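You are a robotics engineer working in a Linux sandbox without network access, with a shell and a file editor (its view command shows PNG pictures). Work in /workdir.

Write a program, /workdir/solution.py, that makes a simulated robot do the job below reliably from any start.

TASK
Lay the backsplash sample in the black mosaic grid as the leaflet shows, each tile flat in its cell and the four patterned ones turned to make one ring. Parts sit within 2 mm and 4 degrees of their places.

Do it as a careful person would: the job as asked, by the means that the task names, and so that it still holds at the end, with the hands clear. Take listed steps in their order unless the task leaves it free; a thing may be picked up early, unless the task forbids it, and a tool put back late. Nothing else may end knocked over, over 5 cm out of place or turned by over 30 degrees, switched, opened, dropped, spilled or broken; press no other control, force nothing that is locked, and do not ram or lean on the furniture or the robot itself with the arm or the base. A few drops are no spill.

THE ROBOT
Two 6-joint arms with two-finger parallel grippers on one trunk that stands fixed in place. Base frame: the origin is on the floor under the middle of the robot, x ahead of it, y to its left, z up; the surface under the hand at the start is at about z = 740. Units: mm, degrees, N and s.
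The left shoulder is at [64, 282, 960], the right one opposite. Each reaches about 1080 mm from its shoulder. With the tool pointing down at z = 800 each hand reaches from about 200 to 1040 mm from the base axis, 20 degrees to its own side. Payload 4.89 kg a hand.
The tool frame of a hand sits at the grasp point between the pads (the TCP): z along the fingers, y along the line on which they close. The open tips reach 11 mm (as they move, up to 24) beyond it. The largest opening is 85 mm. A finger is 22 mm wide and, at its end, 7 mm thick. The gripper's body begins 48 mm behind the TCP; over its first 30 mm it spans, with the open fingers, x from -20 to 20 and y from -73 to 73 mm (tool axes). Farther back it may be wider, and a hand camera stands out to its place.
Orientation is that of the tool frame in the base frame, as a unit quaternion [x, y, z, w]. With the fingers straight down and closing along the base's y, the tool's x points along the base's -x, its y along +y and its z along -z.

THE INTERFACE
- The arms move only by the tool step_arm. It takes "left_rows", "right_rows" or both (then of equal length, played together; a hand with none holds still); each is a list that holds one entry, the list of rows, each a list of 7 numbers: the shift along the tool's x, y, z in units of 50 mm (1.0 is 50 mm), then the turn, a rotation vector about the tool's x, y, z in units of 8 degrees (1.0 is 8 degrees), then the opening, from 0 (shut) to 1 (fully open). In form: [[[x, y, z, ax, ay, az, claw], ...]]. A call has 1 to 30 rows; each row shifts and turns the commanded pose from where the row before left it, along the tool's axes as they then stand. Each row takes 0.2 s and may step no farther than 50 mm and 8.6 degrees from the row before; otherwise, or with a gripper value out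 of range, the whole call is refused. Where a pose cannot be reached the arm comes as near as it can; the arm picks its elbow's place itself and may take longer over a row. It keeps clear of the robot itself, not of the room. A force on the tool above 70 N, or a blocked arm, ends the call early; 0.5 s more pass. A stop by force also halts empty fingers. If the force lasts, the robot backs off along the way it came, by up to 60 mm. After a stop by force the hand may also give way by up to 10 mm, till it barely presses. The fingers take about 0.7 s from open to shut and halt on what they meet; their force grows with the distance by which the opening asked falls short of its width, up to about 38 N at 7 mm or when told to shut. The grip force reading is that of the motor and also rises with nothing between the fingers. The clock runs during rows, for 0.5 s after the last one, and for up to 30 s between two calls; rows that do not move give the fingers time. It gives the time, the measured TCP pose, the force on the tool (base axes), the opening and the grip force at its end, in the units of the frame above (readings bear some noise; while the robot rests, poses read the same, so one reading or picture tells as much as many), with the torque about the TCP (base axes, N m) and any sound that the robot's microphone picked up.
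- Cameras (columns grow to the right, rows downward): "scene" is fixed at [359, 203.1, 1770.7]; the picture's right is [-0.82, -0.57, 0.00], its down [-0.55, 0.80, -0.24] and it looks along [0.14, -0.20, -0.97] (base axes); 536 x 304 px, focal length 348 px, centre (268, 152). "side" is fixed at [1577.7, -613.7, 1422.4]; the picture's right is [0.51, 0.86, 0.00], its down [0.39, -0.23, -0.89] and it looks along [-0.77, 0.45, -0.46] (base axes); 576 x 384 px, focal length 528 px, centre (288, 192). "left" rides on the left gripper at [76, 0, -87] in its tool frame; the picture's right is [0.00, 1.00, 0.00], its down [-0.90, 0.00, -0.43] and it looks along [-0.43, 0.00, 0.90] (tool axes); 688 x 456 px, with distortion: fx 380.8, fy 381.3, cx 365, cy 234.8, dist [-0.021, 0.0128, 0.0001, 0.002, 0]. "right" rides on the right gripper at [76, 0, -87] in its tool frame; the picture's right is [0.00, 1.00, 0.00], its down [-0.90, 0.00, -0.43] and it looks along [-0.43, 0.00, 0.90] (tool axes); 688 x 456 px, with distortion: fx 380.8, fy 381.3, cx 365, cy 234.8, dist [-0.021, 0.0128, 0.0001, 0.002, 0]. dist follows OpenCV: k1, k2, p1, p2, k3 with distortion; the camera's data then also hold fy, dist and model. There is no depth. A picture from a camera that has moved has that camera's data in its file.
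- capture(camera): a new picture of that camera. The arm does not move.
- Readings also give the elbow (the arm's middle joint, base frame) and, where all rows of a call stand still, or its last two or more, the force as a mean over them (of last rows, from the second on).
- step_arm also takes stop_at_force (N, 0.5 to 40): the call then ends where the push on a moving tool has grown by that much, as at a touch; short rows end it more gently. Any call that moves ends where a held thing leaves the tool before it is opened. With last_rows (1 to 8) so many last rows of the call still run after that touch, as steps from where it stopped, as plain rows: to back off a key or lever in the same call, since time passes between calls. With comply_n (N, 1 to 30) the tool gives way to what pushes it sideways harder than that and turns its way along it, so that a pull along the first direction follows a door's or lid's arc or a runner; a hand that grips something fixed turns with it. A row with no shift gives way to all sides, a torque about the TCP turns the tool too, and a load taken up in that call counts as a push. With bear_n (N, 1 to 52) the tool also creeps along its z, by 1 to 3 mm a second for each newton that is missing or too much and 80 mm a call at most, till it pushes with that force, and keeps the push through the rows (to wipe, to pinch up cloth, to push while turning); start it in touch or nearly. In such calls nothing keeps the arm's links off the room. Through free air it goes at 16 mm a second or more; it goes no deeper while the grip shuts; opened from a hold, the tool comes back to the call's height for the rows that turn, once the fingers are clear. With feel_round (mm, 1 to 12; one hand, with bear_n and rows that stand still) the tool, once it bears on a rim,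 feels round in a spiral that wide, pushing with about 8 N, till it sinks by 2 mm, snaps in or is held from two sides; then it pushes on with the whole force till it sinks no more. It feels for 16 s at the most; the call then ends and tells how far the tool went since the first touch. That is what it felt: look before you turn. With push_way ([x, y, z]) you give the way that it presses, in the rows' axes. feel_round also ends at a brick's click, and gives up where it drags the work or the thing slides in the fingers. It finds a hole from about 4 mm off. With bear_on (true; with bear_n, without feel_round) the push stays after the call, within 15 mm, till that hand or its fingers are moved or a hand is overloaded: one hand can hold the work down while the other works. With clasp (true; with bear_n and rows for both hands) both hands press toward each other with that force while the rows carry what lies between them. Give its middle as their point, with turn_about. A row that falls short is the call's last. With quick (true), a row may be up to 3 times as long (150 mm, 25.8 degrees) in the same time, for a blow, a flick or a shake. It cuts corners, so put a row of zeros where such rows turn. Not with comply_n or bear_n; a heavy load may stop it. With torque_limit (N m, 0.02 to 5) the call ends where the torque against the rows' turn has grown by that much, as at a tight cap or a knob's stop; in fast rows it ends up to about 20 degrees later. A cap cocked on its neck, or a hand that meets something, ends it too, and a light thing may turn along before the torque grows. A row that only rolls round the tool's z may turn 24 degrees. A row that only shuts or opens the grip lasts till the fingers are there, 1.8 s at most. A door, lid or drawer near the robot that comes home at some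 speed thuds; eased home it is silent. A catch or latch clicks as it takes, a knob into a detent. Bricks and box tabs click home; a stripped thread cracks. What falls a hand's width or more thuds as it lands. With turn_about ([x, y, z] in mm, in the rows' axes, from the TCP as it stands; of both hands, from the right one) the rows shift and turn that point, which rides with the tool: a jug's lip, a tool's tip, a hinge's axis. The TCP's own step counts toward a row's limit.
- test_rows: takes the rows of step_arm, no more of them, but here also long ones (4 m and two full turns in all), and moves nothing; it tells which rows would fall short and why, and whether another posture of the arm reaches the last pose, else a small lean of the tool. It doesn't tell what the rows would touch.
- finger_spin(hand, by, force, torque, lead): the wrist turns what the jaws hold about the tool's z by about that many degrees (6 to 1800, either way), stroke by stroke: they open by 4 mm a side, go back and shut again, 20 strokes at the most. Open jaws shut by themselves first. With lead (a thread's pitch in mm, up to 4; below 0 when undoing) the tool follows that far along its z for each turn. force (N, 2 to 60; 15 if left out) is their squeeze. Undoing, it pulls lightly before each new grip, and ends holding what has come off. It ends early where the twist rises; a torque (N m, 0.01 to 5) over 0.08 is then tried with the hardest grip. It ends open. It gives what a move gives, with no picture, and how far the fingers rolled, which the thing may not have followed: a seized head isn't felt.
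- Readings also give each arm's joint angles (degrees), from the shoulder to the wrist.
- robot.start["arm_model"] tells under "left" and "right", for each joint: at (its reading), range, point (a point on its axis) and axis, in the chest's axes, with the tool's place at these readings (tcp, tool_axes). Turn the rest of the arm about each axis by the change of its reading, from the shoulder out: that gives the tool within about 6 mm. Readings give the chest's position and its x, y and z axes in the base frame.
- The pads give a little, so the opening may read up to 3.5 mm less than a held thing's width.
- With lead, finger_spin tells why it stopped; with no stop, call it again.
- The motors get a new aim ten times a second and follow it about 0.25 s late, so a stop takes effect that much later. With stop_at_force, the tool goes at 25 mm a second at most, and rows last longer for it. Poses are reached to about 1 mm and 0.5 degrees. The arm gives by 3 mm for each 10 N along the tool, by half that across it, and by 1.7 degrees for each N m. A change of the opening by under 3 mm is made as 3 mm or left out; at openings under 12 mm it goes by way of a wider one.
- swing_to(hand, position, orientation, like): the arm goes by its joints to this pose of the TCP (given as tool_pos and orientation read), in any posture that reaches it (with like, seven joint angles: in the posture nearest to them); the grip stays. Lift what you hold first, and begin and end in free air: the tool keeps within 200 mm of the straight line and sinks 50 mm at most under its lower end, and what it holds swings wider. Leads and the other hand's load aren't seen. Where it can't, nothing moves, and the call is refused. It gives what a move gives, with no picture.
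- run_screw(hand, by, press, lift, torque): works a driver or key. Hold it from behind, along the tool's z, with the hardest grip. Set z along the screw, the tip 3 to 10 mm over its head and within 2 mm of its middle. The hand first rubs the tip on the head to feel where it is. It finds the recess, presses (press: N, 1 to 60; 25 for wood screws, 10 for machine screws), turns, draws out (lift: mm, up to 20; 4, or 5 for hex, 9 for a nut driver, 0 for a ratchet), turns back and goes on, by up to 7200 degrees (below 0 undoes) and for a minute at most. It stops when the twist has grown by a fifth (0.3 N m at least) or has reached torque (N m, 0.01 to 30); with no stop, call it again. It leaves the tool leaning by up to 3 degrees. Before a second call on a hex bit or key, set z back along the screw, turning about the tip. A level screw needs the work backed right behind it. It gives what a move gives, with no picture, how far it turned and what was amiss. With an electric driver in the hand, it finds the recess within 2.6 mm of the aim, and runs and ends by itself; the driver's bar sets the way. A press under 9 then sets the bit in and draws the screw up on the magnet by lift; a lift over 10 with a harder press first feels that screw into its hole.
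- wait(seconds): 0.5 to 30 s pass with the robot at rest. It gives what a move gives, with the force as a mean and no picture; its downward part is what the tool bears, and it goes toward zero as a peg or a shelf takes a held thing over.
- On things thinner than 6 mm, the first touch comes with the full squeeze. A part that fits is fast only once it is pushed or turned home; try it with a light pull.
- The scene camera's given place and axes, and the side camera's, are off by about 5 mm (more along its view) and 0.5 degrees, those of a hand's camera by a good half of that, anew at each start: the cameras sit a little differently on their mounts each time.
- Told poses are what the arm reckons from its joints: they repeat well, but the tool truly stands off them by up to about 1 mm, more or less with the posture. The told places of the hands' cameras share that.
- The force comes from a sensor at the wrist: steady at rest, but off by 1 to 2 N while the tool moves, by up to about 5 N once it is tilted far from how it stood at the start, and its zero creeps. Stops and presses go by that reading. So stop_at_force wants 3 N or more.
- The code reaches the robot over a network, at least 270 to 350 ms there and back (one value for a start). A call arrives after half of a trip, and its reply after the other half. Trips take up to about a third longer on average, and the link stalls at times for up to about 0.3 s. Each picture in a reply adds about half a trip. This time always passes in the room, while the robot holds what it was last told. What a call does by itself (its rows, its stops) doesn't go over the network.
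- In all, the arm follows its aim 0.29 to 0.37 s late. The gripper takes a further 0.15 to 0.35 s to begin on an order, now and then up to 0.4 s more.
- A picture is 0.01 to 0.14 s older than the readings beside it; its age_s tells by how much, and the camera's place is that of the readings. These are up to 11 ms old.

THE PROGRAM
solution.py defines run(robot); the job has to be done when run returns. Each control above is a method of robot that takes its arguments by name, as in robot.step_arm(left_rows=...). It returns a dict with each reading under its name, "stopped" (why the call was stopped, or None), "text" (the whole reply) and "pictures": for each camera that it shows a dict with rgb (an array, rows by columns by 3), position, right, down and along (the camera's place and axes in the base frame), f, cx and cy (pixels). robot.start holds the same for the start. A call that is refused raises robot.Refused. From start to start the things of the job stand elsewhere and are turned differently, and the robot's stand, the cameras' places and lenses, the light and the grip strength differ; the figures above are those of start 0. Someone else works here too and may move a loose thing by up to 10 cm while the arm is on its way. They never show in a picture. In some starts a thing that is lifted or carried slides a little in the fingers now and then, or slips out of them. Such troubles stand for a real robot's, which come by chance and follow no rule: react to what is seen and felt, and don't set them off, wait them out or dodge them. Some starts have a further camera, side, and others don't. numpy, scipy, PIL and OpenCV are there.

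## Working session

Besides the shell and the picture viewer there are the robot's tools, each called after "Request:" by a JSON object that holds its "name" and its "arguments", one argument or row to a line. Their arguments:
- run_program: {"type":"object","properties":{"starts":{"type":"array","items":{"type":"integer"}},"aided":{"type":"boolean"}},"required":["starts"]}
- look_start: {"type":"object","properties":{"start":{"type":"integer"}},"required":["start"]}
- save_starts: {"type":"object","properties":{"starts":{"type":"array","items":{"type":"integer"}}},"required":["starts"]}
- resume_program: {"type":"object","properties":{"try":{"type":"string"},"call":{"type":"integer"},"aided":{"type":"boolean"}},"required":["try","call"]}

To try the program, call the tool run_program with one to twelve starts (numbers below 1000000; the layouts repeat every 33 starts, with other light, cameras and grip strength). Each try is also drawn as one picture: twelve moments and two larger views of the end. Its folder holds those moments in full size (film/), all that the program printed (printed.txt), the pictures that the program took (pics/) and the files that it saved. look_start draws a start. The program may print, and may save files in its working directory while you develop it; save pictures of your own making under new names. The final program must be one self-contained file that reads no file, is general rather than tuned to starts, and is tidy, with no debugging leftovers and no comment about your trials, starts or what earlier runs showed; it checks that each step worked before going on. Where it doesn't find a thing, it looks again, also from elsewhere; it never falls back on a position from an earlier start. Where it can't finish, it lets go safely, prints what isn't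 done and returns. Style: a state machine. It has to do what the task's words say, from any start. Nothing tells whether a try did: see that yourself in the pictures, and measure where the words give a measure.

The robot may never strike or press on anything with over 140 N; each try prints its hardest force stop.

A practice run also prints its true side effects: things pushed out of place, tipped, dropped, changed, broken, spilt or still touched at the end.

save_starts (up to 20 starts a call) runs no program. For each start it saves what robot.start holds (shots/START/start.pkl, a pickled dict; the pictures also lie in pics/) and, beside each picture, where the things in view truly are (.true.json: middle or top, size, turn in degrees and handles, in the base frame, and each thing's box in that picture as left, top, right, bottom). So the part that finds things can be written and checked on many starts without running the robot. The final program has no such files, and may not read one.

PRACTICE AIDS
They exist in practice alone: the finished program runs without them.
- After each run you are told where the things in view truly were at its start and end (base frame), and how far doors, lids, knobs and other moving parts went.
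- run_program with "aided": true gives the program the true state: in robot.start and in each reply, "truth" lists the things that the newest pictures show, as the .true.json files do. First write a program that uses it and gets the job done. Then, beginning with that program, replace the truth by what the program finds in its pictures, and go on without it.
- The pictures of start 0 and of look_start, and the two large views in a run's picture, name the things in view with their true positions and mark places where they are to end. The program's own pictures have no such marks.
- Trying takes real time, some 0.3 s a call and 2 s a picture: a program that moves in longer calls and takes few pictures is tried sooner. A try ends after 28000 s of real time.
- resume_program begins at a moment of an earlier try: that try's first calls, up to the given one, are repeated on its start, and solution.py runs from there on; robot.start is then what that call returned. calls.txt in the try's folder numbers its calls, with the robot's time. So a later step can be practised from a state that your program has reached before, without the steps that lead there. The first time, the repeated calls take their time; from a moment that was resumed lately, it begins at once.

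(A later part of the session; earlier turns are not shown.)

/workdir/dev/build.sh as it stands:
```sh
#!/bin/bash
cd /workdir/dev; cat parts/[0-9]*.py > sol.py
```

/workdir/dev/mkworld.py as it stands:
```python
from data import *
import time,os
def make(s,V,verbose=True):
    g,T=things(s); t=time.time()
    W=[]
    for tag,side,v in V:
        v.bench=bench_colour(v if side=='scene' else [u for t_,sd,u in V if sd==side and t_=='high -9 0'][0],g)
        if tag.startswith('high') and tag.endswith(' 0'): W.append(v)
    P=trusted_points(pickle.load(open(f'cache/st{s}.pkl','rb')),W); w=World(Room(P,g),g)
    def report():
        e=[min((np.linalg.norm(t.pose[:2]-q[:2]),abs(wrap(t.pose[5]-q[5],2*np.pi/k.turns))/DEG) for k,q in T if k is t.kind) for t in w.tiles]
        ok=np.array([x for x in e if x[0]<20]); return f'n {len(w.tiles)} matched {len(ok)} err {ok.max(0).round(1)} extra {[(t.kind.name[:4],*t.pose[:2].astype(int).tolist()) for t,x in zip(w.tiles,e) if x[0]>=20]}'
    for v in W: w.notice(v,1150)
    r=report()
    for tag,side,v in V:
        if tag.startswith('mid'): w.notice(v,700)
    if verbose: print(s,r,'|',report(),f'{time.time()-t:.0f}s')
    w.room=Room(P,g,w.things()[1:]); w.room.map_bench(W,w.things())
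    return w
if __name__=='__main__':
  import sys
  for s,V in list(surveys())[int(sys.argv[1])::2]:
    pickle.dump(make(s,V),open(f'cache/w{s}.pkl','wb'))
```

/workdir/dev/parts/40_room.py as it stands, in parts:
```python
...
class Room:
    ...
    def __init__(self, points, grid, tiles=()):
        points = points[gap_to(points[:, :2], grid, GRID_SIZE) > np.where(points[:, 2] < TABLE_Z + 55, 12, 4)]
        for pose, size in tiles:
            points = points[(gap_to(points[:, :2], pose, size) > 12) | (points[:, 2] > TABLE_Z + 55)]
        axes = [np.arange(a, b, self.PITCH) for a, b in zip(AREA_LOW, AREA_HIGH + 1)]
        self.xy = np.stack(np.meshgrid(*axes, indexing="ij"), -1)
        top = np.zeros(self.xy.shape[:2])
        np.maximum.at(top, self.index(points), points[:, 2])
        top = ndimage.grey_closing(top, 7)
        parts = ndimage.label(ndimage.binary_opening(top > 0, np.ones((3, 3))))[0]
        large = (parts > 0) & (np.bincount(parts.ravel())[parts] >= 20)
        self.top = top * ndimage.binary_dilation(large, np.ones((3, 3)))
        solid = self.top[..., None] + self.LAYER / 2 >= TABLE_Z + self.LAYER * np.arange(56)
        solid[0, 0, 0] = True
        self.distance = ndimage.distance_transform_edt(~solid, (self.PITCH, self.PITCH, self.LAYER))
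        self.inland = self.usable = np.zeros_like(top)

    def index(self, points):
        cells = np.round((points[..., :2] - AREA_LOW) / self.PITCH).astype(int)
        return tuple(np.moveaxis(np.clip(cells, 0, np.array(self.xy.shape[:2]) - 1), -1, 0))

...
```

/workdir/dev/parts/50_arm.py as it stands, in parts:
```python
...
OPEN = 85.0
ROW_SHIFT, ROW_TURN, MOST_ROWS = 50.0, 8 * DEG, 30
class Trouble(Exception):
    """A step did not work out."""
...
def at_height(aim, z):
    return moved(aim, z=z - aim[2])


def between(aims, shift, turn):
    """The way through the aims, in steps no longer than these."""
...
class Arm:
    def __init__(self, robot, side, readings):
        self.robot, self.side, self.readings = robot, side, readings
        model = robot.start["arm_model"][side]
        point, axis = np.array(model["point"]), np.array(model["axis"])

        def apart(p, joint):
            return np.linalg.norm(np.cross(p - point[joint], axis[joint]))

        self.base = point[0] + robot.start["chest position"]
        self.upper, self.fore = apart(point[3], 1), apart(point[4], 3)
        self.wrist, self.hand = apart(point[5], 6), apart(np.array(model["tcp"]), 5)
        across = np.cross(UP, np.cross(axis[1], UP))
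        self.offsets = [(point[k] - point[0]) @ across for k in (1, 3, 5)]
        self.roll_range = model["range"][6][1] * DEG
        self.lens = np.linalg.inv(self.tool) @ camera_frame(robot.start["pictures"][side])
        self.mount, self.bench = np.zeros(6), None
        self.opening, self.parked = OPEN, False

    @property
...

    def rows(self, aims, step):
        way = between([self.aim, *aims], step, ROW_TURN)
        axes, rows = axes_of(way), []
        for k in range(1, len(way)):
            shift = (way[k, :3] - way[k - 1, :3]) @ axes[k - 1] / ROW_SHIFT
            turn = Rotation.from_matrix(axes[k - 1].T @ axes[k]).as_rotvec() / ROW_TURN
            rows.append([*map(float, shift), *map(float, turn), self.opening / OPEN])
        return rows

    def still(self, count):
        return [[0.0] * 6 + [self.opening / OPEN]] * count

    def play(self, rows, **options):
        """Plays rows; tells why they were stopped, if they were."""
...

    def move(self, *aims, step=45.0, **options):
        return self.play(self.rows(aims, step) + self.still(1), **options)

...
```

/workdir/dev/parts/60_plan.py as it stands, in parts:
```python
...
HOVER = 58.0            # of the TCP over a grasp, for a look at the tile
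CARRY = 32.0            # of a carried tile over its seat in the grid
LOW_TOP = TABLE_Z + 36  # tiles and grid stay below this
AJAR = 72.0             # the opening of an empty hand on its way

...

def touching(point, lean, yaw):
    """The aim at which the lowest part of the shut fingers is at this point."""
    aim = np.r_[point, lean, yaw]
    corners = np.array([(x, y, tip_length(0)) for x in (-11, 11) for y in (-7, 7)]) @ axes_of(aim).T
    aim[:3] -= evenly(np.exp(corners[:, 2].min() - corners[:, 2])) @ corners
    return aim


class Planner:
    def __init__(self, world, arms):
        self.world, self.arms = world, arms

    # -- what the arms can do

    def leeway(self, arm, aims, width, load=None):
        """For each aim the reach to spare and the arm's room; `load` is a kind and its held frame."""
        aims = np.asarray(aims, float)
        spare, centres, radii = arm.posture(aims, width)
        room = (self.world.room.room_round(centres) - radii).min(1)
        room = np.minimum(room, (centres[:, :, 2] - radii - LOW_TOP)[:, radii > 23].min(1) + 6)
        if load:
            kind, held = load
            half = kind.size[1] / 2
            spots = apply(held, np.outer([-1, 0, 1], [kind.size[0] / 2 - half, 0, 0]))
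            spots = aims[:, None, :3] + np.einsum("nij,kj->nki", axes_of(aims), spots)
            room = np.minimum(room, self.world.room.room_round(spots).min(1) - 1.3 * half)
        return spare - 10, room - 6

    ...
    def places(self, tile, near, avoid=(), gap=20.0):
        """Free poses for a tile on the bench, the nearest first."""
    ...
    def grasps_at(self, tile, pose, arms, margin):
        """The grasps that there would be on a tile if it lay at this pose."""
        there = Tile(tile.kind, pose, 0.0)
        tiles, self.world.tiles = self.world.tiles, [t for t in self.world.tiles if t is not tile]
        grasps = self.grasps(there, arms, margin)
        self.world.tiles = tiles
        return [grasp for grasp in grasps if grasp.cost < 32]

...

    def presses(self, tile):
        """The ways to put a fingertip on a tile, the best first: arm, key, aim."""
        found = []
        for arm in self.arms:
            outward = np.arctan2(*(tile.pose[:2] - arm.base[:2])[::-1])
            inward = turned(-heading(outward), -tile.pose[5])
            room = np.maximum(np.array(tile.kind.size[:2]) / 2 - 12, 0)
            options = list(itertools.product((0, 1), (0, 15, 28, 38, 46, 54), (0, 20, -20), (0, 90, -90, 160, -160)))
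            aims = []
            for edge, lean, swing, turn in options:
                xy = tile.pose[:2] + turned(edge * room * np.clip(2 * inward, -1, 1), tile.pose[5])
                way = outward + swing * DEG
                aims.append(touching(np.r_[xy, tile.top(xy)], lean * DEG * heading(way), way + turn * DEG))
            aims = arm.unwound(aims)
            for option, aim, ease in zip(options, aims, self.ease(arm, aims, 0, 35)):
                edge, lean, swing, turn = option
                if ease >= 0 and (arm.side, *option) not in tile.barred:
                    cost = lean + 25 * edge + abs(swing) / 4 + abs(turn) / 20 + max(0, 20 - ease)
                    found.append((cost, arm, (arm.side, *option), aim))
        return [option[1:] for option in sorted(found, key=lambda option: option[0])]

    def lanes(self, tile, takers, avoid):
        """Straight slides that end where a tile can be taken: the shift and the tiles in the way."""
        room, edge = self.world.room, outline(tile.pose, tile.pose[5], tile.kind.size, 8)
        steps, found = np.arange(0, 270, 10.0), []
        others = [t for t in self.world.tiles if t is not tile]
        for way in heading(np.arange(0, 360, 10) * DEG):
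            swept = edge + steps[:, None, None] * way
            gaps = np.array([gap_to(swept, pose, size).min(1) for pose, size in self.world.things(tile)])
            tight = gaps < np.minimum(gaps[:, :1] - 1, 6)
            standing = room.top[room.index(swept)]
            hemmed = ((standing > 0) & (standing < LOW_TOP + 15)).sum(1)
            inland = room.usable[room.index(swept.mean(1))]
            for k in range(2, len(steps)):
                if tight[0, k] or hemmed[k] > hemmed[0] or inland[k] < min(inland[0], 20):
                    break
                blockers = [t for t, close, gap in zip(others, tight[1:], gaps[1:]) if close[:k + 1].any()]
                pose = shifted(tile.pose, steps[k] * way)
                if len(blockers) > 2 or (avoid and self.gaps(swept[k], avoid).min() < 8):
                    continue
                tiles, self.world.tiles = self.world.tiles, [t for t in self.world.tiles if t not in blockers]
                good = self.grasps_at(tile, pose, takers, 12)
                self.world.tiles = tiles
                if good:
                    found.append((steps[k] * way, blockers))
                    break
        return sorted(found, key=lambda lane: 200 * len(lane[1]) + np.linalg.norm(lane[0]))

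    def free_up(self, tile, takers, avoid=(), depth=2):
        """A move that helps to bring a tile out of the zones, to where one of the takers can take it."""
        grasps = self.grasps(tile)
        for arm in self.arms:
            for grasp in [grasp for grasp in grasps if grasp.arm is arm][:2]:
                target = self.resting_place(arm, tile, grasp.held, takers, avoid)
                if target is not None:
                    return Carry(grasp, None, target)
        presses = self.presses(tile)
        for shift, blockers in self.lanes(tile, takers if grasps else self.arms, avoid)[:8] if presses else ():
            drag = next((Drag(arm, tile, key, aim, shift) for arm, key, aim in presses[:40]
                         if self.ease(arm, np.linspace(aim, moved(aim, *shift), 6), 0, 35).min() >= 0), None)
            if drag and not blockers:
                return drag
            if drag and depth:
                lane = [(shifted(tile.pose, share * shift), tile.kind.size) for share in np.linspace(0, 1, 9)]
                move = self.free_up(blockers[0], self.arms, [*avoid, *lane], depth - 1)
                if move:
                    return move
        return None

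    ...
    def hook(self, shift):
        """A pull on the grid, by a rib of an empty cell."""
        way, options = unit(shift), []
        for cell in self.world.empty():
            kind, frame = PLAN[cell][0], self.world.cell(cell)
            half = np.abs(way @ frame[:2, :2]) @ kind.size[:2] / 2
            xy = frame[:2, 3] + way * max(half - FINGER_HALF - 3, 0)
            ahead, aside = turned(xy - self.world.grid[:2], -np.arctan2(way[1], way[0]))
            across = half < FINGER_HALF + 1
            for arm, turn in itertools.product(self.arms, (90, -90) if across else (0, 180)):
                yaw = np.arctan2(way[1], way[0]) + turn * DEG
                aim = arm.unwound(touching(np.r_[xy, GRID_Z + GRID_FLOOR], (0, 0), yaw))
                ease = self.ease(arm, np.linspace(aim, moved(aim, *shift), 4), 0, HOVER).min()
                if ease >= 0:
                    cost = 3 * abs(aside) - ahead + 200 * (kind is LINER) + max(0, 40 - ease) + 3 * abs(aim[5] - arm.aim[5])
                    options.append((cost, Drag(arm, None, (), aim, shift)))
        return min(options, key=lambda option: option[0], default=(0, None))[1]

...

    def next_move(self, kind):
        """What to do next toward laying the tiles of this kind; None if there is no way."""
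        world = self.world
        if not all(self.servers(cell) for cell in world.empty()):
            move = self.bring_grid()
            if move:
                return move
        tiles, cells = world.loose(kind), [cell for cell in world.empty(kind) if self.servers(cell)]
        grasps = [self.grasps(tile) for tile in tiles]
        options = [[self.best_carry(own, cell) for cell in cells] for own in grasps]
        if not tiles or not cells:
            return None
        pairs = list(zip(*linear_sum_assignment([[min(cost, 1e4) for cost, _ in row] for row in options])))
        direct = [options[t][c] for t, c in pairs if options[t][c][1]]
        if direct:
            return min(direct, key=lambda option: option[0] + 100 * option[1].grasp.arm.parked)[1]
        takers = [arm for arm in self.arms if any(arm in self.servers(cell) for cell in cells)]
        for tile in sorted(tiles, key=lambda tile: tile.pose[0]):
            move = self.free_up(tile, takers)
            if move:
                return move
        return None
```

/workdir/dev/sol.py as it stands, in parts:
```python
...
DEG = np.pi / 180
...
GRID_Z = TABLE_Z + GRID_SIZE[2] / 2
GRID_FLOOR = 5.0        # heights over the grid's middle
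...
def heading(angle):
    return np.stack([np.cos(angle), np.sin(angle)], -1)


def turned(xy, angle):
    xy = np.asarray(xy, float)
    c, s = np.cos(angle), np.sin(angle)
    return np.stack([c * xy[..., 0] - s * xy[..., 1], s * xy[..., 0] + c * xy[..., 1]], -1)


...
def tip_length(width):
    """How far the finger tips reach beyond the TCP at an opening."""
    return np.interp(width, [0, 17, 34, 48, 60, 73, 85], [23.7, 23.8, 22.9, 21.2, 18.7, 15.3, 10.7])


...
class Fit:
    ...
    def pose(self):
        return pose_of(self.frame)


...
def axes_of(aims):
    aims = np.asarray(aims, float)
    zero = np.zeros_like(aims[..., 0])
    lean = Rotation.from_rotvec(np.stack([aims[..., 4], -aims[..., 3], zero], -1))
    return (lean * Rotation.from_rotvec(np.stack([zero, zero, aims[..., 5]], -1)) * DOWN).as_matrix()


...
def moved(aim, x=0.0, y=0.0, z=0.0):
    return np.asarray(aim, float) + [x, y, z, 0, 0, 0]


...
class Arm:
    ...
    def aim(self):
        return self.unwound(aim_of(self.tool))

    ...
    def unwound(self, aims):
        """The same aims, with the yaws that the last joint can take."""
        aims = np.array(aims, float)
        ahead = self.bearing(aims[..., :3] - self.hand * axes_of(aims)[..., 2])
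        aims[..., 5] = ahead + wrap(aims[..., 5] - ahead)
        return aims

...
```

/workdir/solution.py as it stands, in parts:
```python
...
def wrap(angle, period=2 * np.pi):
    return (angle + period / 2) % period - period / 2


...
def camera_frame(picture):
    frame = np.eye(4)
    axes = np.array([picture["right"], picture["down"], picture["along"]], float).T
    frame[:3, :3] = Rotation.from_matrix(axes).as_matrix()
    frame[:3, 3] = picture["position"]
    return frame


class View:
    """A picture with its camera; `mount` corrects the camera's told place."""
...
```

```bash
cd /workdir/dev; df -h /workdir | tail -1; python3 - <<'E'
import re
p='parts/40_room.py'; s=open(p).read()
s=s.replace("""        top = ndimage.grey_closing(top, 7)
""","""        top = ndimage.grey_closing(top, 7)
        top = np.minimum(top, ndimage.rank_filter(top, -16, 11) + 10)
""")
open(p,'w').write(s)
p='parts/60_plan.py'; s=open(p).read()
a=s.index('def touching'); b=s.index('class Planner')
s=s[:a]+'''def touching(aims):
    """The aims at which the lowest part of the shut fingers, not the TCP, is at these aims' places."""
    aims = np.array(aims, float)
    tips = np.array([(x, y, tip_length(0)) for x in (-11, 11) for y in (-7, 7)])
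    corners = np.einsum("...ij,kj->...ki", axes_of(aims), tips)
    weights = np.exp(-corners[..., 2:])
    aims[..., :3] -= (weights * corners).sum(-2) / weights.sum(-2)
    return aims


'''+s[b:]
s=s.replace("""        self.world, self.arms = world, arms
""","""        self.world, self.arms = world, arms
        self.margin = MARGINS[0]
""")
s=s.replace("return spare - 10, room - 6","return spare - 10, room - self.margin")
s=s.replace("""AJAR = 72.0 ""","""MARGINS = (6.0, -2.0, -10.0)    # round the arm's ample balls; the later ones where there is no other way
AJAR = 72.0 """)
a=s.index('    def presses'); b=s.index('    def lanes')
s=s[:a]+'''    def presses(self, tile):
        """The ways to put a fingertip on a tile, the best first: arm, key, aim."""
        xs, ys = ({0.0, max(side / 2 - 10, 0), -max(side / 2 - 10, 0)} for side in tile.kind.size[:2])
        options = np.array(list(itertools.product(xs, ys, (0, 15, 26, 34, 42, 50), range(-60, 61, 15),
                                                  (0, 45, -45, 90, -90, 160, -160))))
        spots, (lean, swing, turn) = options[:, :2], options[:, 2:].T
        xy, found = tile.pose[:2] + turned(spots, tile.pose[5]), []
        for arm in self.arms:
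            way = np.arctan2(*(tile.pose[:2] - arm.base[:2])[::-1]) + swing * DEG
            aims = np.c_[xy, tile.top(xy), (lean * DEG)[:, None] * heading(way), way + turn * DEG]
            aims = arm.unwound(touching(aims))
            ease = self.ease(arm, aims, 0, PRESS_HOVER)
            cost = (lean + 20 * (spots != 0).sum(1) + np.abs(swing) / 4 + np.abs(turn) / 20
                    + 2 * np.maximum(0, 20 - ease))
            found += [(cost[k], arm, (arm.side, *options[k, :3]), aims[k]) for k in np.flatnonzero(ease >= 0)]
        return [press[1:] for press in sorted(found, key=lambda press: press[0]) if press[2] not in tile.barred]

'''+s[b:]
s=s.replace("np.linspace(aim, moved(aim, *shift), 6), 0, 35)","np.linspace(aim, moved(aim, *shift), 6), 0, PRESS_HOVER)")
s=s.replace("""CARRY = 32.0 ""","""PRESS_HOVER = 30.0      # of the shut fingers over a tile, before and after a slide
CARRY = 32.0 """)
s=s.replace("touching(np.r_[xy, GRID_Z + GRID_FLOOR], (0, 0), yaw)","touching([*xy, GRID_Z + GRID_FLOOR, 0, 0, yaw])")
s=s.replace('''    def next_move(self, kind):
        """What to do next toward laying the tiles of this kind; None if there is no way."""
        world = self.world
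''','''    def next_move(self, kind):
        """What to do next toward laying the tiles of this kind; None if there is no way."""
        for self.margin in MARGINS:
            move = self.move_for(kind)
            if move:
                return move
        return None

    def move_for(self, kind):
        world = self.world
''')
open(p,'w').write(s)
E
./build.sh; (python3 mkworld.py 0 >/dev/null & python3 mkworld.py 1 >/dev/null; wait); python3 t_stuck.py 2>&1 | grep leaflet; (python3 t_plan.py 33 35 40 41 44 46 & python3 t_plan.py 49 50 53 54 60 61; wait) | sed 's/np.float64//g'
```

```text
/dev/vda        252G  2.6G   79G   4% /
49 16 9s max 1.5 r r l r r r l l r r drag(g,l((0.0), (0.0), (26.0)),80) r-7 drag(g,l((0.0), (0.0), (26.0)),80) l-7 l l r r
50 16 15s max 2.6 l l r drag(p,r((0.0), (0.0), (15.0)),50) r7 l l drag(l,l((0.0), (0.0), (15.0)),30) l22 drag(l,l((0.0), (0.0), (15.0)),30) l l l r r r r drag(b,r((0.0), (0.0), (26.0)),60) l drag(b,l((40.0), (0.0), (50.0)),170) move(b,l) r
53 16 8s max 2.0 r r r l l r r r r r l l-7 l l r drag(b,r((-40.0), (0.0), (34.0)),140) move(b,r) l-22
54 16 9s max 1.5 r l l move(l,l) drag(p,l((0.0), (-14.0), (34.0)),130) l-7 l l l r-12 r r-7 l l r r drag(b,r((0.0), (0.0), (26.0)),60) r22 drag(b,r((0.0), (0.0), (26.0)),80) r-22
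60 16 7s max 1.1 l l r r r r l l l r r r-7 l l drag(b,r((0.0), (0.0), (26.0)),50) l12 drag(b,r((0.0), (0.0), (42.0)),120) l-12
61 16 13s max 2.8 r l drag(p,r((0.0), (0.0), (15.0)),50) r-7 drag(p,r((14.0), (14.0), (50.0)),190) r-7 r r-22 l drag(l,r((0.0), (0.0), (26.0)),30) l-22 r r r r-7 r r r drag(b,r((0.0), (0.0), (26.0)),80) r
33 16 10s max 2.3 l l r r-7 r l l l l r drag(g,l((0.0), (0.0), (26.0)),60) r-7 drag(g,l((0.0), (0.0), (15.0)),20) l-7 r r r drag(b,r((0.0), (0.0), (34.0)),40) l
35 16 9s max 1.5 l l r r r l l move(b,r) drag(l,r((0.0), (0.0), (26.0)),100) r r r r l l l-12 r drag(b,r((0.0), (0.0), (15.0)),30) r-22
40 16 8s max 1.3 l r r l l l l l-22 l l r drag(g,r((0.0), (0.0), (15.0)),20) r-7 l l l drag(b,l((0.0), (0.0), (15.0)),40) l-12
41 16 10s max 1.8 l l l l l l drag(l,r((0.0), (0.0), (26.0)),30) l-22 drag(l,l((0.0), (0.0), (26.0)),60) l-22 l r r drag(g,r((0.0), (0.0), (15.0)),40) r7 r r l drag(b,r((0.0), (0.0), (15.0)),20) r-22
44 16 10s max 1.6 r r r move(l,r) drag(p,r((0.0), (0.0), (26.0)),70) r-7 r l l drag(l,r((0.0), (0.0), (26.0)),80) r-22 r r r7 l l l r-22 drag(b,r((-40.0), (0.0), (34.0)),130) r-22
46 16 15s max 3.7 r r drag(p,r((0.0), (0.0), (15.0)),40) l7 drag(p,l((0.0), (0.0), (26.0)),80) l-7 l l l drag(l,l((-40.0), (0.0), (0.0)),20) l22 l l r drag(g,r((0.0), (0.0), (26.0)),140) l7 r r r drag(b,l((0.0), (0.0), (15.0)),20) r
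```

```bash
cd /workdir/dev
python3 - <<'E'
p='parts/60_plan.py'; s=open(p).read()
s=s.replace("return [grasp for grasp in grasps if grasp.cost < 32]","return [grasp for grasp in grasps if grasp.cost < 26 and abs(grasp.key[2]) < 10]")
open(p,'w').write(s)

p='parts/50_arm.py'; s=open(p).read()
s=s.replace('''        self.opening, self.parked = OPEN, False
''','''        self.outward = np.sign(self.base[1])
        self.rest = np.array([330, 520 * self.outward, 1240, 0, 0, 0])
        self.opening, self.parked = OPEN, False
''')
s=s.replace('''    def rows(self, aims, step):
        way = between([self.aim, *aims], step, ROW_TURN)
''','''    def rows(self, aims, step, turn=ROW_TURN):
        way = between([self.aim, *aims], step, turn)
''')
a=s.index('    def move(self')
s=s[:a]+'''    def can_follow(self, aims):
        rows = self.rows(aims, 120.0, 25 * DEG)[:MOST_ROWS] or self.still(1)
        reply = self.robot.test_rows(**{self.side + "_rows": [rows]})
        return not reply.get(self.side + " hand would fall short")

    def move(self, *aims, step=45.0, **options):
        return self.play(self.rows(aims, step) + self.still(1), **options)

    def miss(self, aim):
        """How far the hand is from an aim, with turns counted at the end of a long tile."""
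        off = self.unwound(aim) - self.aim
        return np.linalg.norm(off[:2]) + 40 * abs(off[5])

    def settle(self, aim, tolerance):
        """Goes to an aim nearby. The arm ignores tiny steps, so it comes at it anew if it ends beside it."""
        stopped = self.move(aim, step=20.0)
        for _ in range(4):
            if stopped or self.miss(aim) < tolerance:
                break
            stopped = self.move(aim + [3, 3, 3, 0, 0, 2 * DEG], aim, step=20.0)
        if stopped or self.miss(aim) > 2 * tolerance + 1:
            raise Trouble(f"the {self.side} hand did not come to its place")

    def feel_down(self, z):
        """Sinks to a height, or till something is in the way; tells how far above it the hand stays."""
        self.move(at_height(self.aim, z), step=4.0, stop_at_force=4.0)
        return self.aim[2] - z

    def rise(self, by):
        return self.move(moved(self.aim, z=by), step=20.0)

    def grip(self, opening):
        self.opening = float(np.clip(opening, 0, OPEN))
        return self.play(self.still(3))

    def look(self):
        picture = self.robot.capture(camera=self.side)["pictures"][self.side]
        tool = camera_frame(picture) @ np.linalg.inv(self.lens)
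        return View(picture, self.mount, tool, self.width, self.bench)


def move_both(arms, aims):
    rows = [arm.rows([aim], 45.0) for arm, aim in zip(arms, aims)]
    count = max(map(len, rows)) + 1
    rows = [own + arm.still(count - len(own)) for arm, own in zip(arms, rows)]
    for k in range(0, count, MOST_ROWS):
        reply = arms[0].robot.step_arm(**{arm.side + "_rows": [own[k:k + MOST_ROWS]] for arm, own in zip(arms, rows)})
        arms[0].readings.update(reply)


'''
open(p,'w').write(s)
E
grep -rh "fall short" ../runs/*/printed.txt | head -5; grep -n "test_rows" -r ../runs/*/calls.txt | head -3; cat ../runs/007_start4/calls.txt | head -5
```

```text
{'stopped': None, 'text': 'right hand would fall short: row 2 (row 2: joint 3 at its end (1 is at the shoulder); short by 335.0 mm and 0.0 degrees; no clear posture reaches the last pose from here)', 'right hand would fall short': 'row 2 (row 2: joint 3 at its end (1 is at the shoulder); short by 335.0 mm and 0.0 degrees; no clear posture reaches the last pose from here)', 'truth': [{'name': 'mosaic grid', 'centre': [594.0, 42.0, 750.0], 'size': [236.0, 276.0, 20.0], 'yaw': 0.0, 'tilt': 0, 'foot_top_z': [740.0, 760.0]}, {'name': 'patterned tile', 'centre': [370.0, -16.0, 745.0], 'size': [48.0, 48.0, 10.0], 'yaw': -4.0, 'tilt': 0, 'foot_top_z': [740.0, 750.0]}, {'name': 'long white tile', 'centre': [405.0, 104.0, 745.0], 'size': [100.0, 48.0, 10.0], 'yaw': 67.0, 'tilt': 0, 'foot_top_z': [740.0, 750.0]}, {'name': 'green tile', 'centre': [391.0, -95.0, 745.0], 'size': [48.0, 48.0, 10.0], 'yaw': -83.0, 'tilt': 0, 'foot_top_z': [740.0, 750.0]}, {'name': 'blue liner tile', 'centre': [246.0, -37.0, 748.0], 'size': [100.0, 16.0, 16.0], 'yaw': 52.0, 'tilt': 0, 'foot_top_z': [740.0, 756.0]}, {'name': 'patterned tile',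 'centre': [762.0, -18.0, 745.0], 'size': [48.0, 48.0, 10.0], 'yaw': 53.0, 'tilt': 0, 'foot_top_z': [740.0, 750.0]}, {'name': 'long white tile', 'centre': [754.0, 98.0, 745.0], 'size': [100.0, 48.0, 10.0], 'yaw': 90.0, 'tilt': 0, 'foot_top_z': [740.0, 750.0]}, {'name': 'green tile', 'centre': [941.0, -30.0, 745.0], 'size': [48.0, 48.0, 10.0], 'yaw': 108.0, 'tilt': 0, 'foot_top_z': [740.0, 750.0]}, {'name': 'blue liner tile', 'centre': [871.0, -126.0, 748.0], 'size': [100.0, 16.0, 16.0], 'yaw': 165.0, 'tilt': 0, 'foot_top_z': [740.0, 756.0]}, {'name': 'patterned tile', 'centre': [241.0, 152.0, 745.0], 'size': [48.0, 48.0, 10.0], 'yaw': 165.0, 'tilt': 0, 'foot_top_z': [740.0, 750.0]}, {'name': 'long white tile', 'centre': [323.0, 98.0, 745.0], 'size': [100.0, 48.0, 10.0], 'yaw': 90.0, 'tilt': 0, 'foot_top_z': [740.0, 750.0]}, {'name': 'green tile', 'centre': [323.0, -86.0, 745.0], 'size': [48.0, 48.0, 10.0], 'yaw': 0.0, 'tilt': 0, 'foot_top_z': [740.0, 750.0]}, {'name': 'blue liner tile', 'centre': [386.0, 215.0, 748.0], 'size': [100.0, 16.0, 16.0], 'yaw': 1.0, 'tilt': 0, 'foot_top_z': [740.0, 756.0]}, {'name': 'patterned tile', 'centre': [860.0, -37.0, 745.0], 'size': [48.0, 48.0, 10.0], 'yaw': 163.0, 'tilt': 0, 'foot_top_z': [740.0, 750.0]}, {'name': 'long white tile', 'centre': [860.0, 100.0, 745.0], 'size': [100.0, 48.0, 10.0], 'yaw': 97.0, 'tilt': 0, 'foot_top_z': [740.0, 750.0]}, {'name': 'green tile', 'centre': [941.0, 154.0, 745.0], 'size': [48.0, 48.0, 10.0], 'yaw': 88.0, 'tilt': 0, 'foot_top_z': [740.0, 750.0]}], 'pictures': {}}
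{'stopped': None, 'text': 'right hand would fall short: row 2 (row 2: joint 3 at its end (1 is at the shoulder); short by 336.0 mm and 0.0 degrees; no clear posture reaches the last pose from here)', 'right hand would fall short': 'row 2 (row 2: joint 3 at its end (1 is at the shoulder); short by 336.0 mm and 0.0 degrees; no clear posture reaches the last pose from here)', 'truth': [{'name': 'mosaic grid', 'centre': [810.0, -28.0, 750.0], 'size': [236.0, 276.0, 20.0], 'yaw': -90.0, 'tilt': 0, 'foot_top_z': [740.0, 760.0]}, {'name': 'patterned tile', 'centre': [867.0, 229.0, 745.0], 'size': [48.0, 48.0, 10.0], 'yaw': 143.0, 'tilt': 0, 'foot_top_z': [740.0, 750.0]}, {'name': 'long white tile', 'centre': [917.0, 149.0, 745.0], 'size': [100.0, 48.0, 10.0], 'yaw': 0.0, 'tilt': 0, 'foot_top_z': [740.0, 750.0]}, {'name': 'green tile', 'centre': [745.0, 138.0, 745.0], 'size': [48.0, 48.0, 10.0], 'yaw': -105.0, 'tilt': 0, 'foot_top_z': [740.0, 750.0]}, {'name': 'blue liner tile', 'centre': [766.0, 310.0, 748.0], 'size': [100.0, 16.0, 16.0], 'yaw': 6.0, 'tilt': 0, 'foot_top_z': [740.0, 756.0]}, {'name': 'patterned tile', 'centre': [948.0, -189.0, 745.0], 'size': [48.0, 48.0, 10.0], 'yaw': 96.0, 'tilt': 0, 'foot_top_z': [740.0, 750.0]}, {'name': 'long white tile', 'centre': [816.0, -215.0, 745.0], 'size': [100.0, 48.0, 10.0], 'yaw': 175.0, 'tilt': 0, 'foot_top_z': [740.0, 750.0]}, {'name': 'green tile', 'centre': [858.0, -423.0, 745.0], 'size': [48.0, 48.0, 10.0], 'yaw': -124.0, 'tilt': 0, 'foot_top_z': [740.0, 750.0]}, {'name': 'blue liner tile', 'centre': [677.0, -335.0, 748.0], 'size': [100.0, 16.0, 16.0], 'yaw': -2.0, 'tilt': 0, 'foot_top_z': [740.0, 756.0]}, {'name': 'patterned tile', 'centre': [766.0, 233.0, 745.0], 'size': [48.0, 48.0, 10.0], 'yaw': 2.0, 'tilt': 0, 'foot_top_z':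 [740.0, 750.0]}, {'name': 'long white tile', 'centre': [1001.0, 247.0, 745.0], 'size': [100.0, 48.0, 10.0], 'yaw': -103.0, 'tilt': 0, 'foot_top_z': [740.0, 750.0]}, {'name': 'green tile', 'centre': [658.0, 252.0, 745.0], 'size': [48.0, 48.0, 10.0], 'yaw': 154.0, 'tilt': 0, 'foot_top_z': [740.0, 750.0]}, {'name': 'blue liner tile', 'centre': [627.0, 9.0, 748.0], 'size': [100.0, 16.0, 16.0], 'yaw': 78.0, 'tilt': 0, 'foot_top_z': [740.0, 756.0]}, {'name': 'patterned tile', 'centre': [922.0, -317.0, 745.0], 'size': [48.0, 48.0, 10.0], 'yaw': -5.0, 'tilt': 0, 'foot_top_z': [740.0, 750.0]}, {'name': 'long white tile', 'centre': [819.0, -318.0, 745.0], 'size': [100.0, 48.0, 10.0], 'yaw': 7.0, 'tilt': 0, 'foot_top_z': [740.0, 750.0]}, {'name': 'green tile', 'centre': [697.0, -220.0, 745.0], 'size': [48.0, 48.0, 10.0], 'yaw': -61.0, 'tilt': 0, 'foot_top_z': [740.0, 750.0]}], 'pictures': {}}
../runs/008_start0/calls.txt:31:31 50.3 s test_rows
../runs/008_start12/calls.txt:31:31 43.3 s test_rows
1 2.2 s step_arm
2 3.3 s step_arm
3 4.6 s step_arm
4 5.7 s step_arm
5 7.0 s step_arm
```

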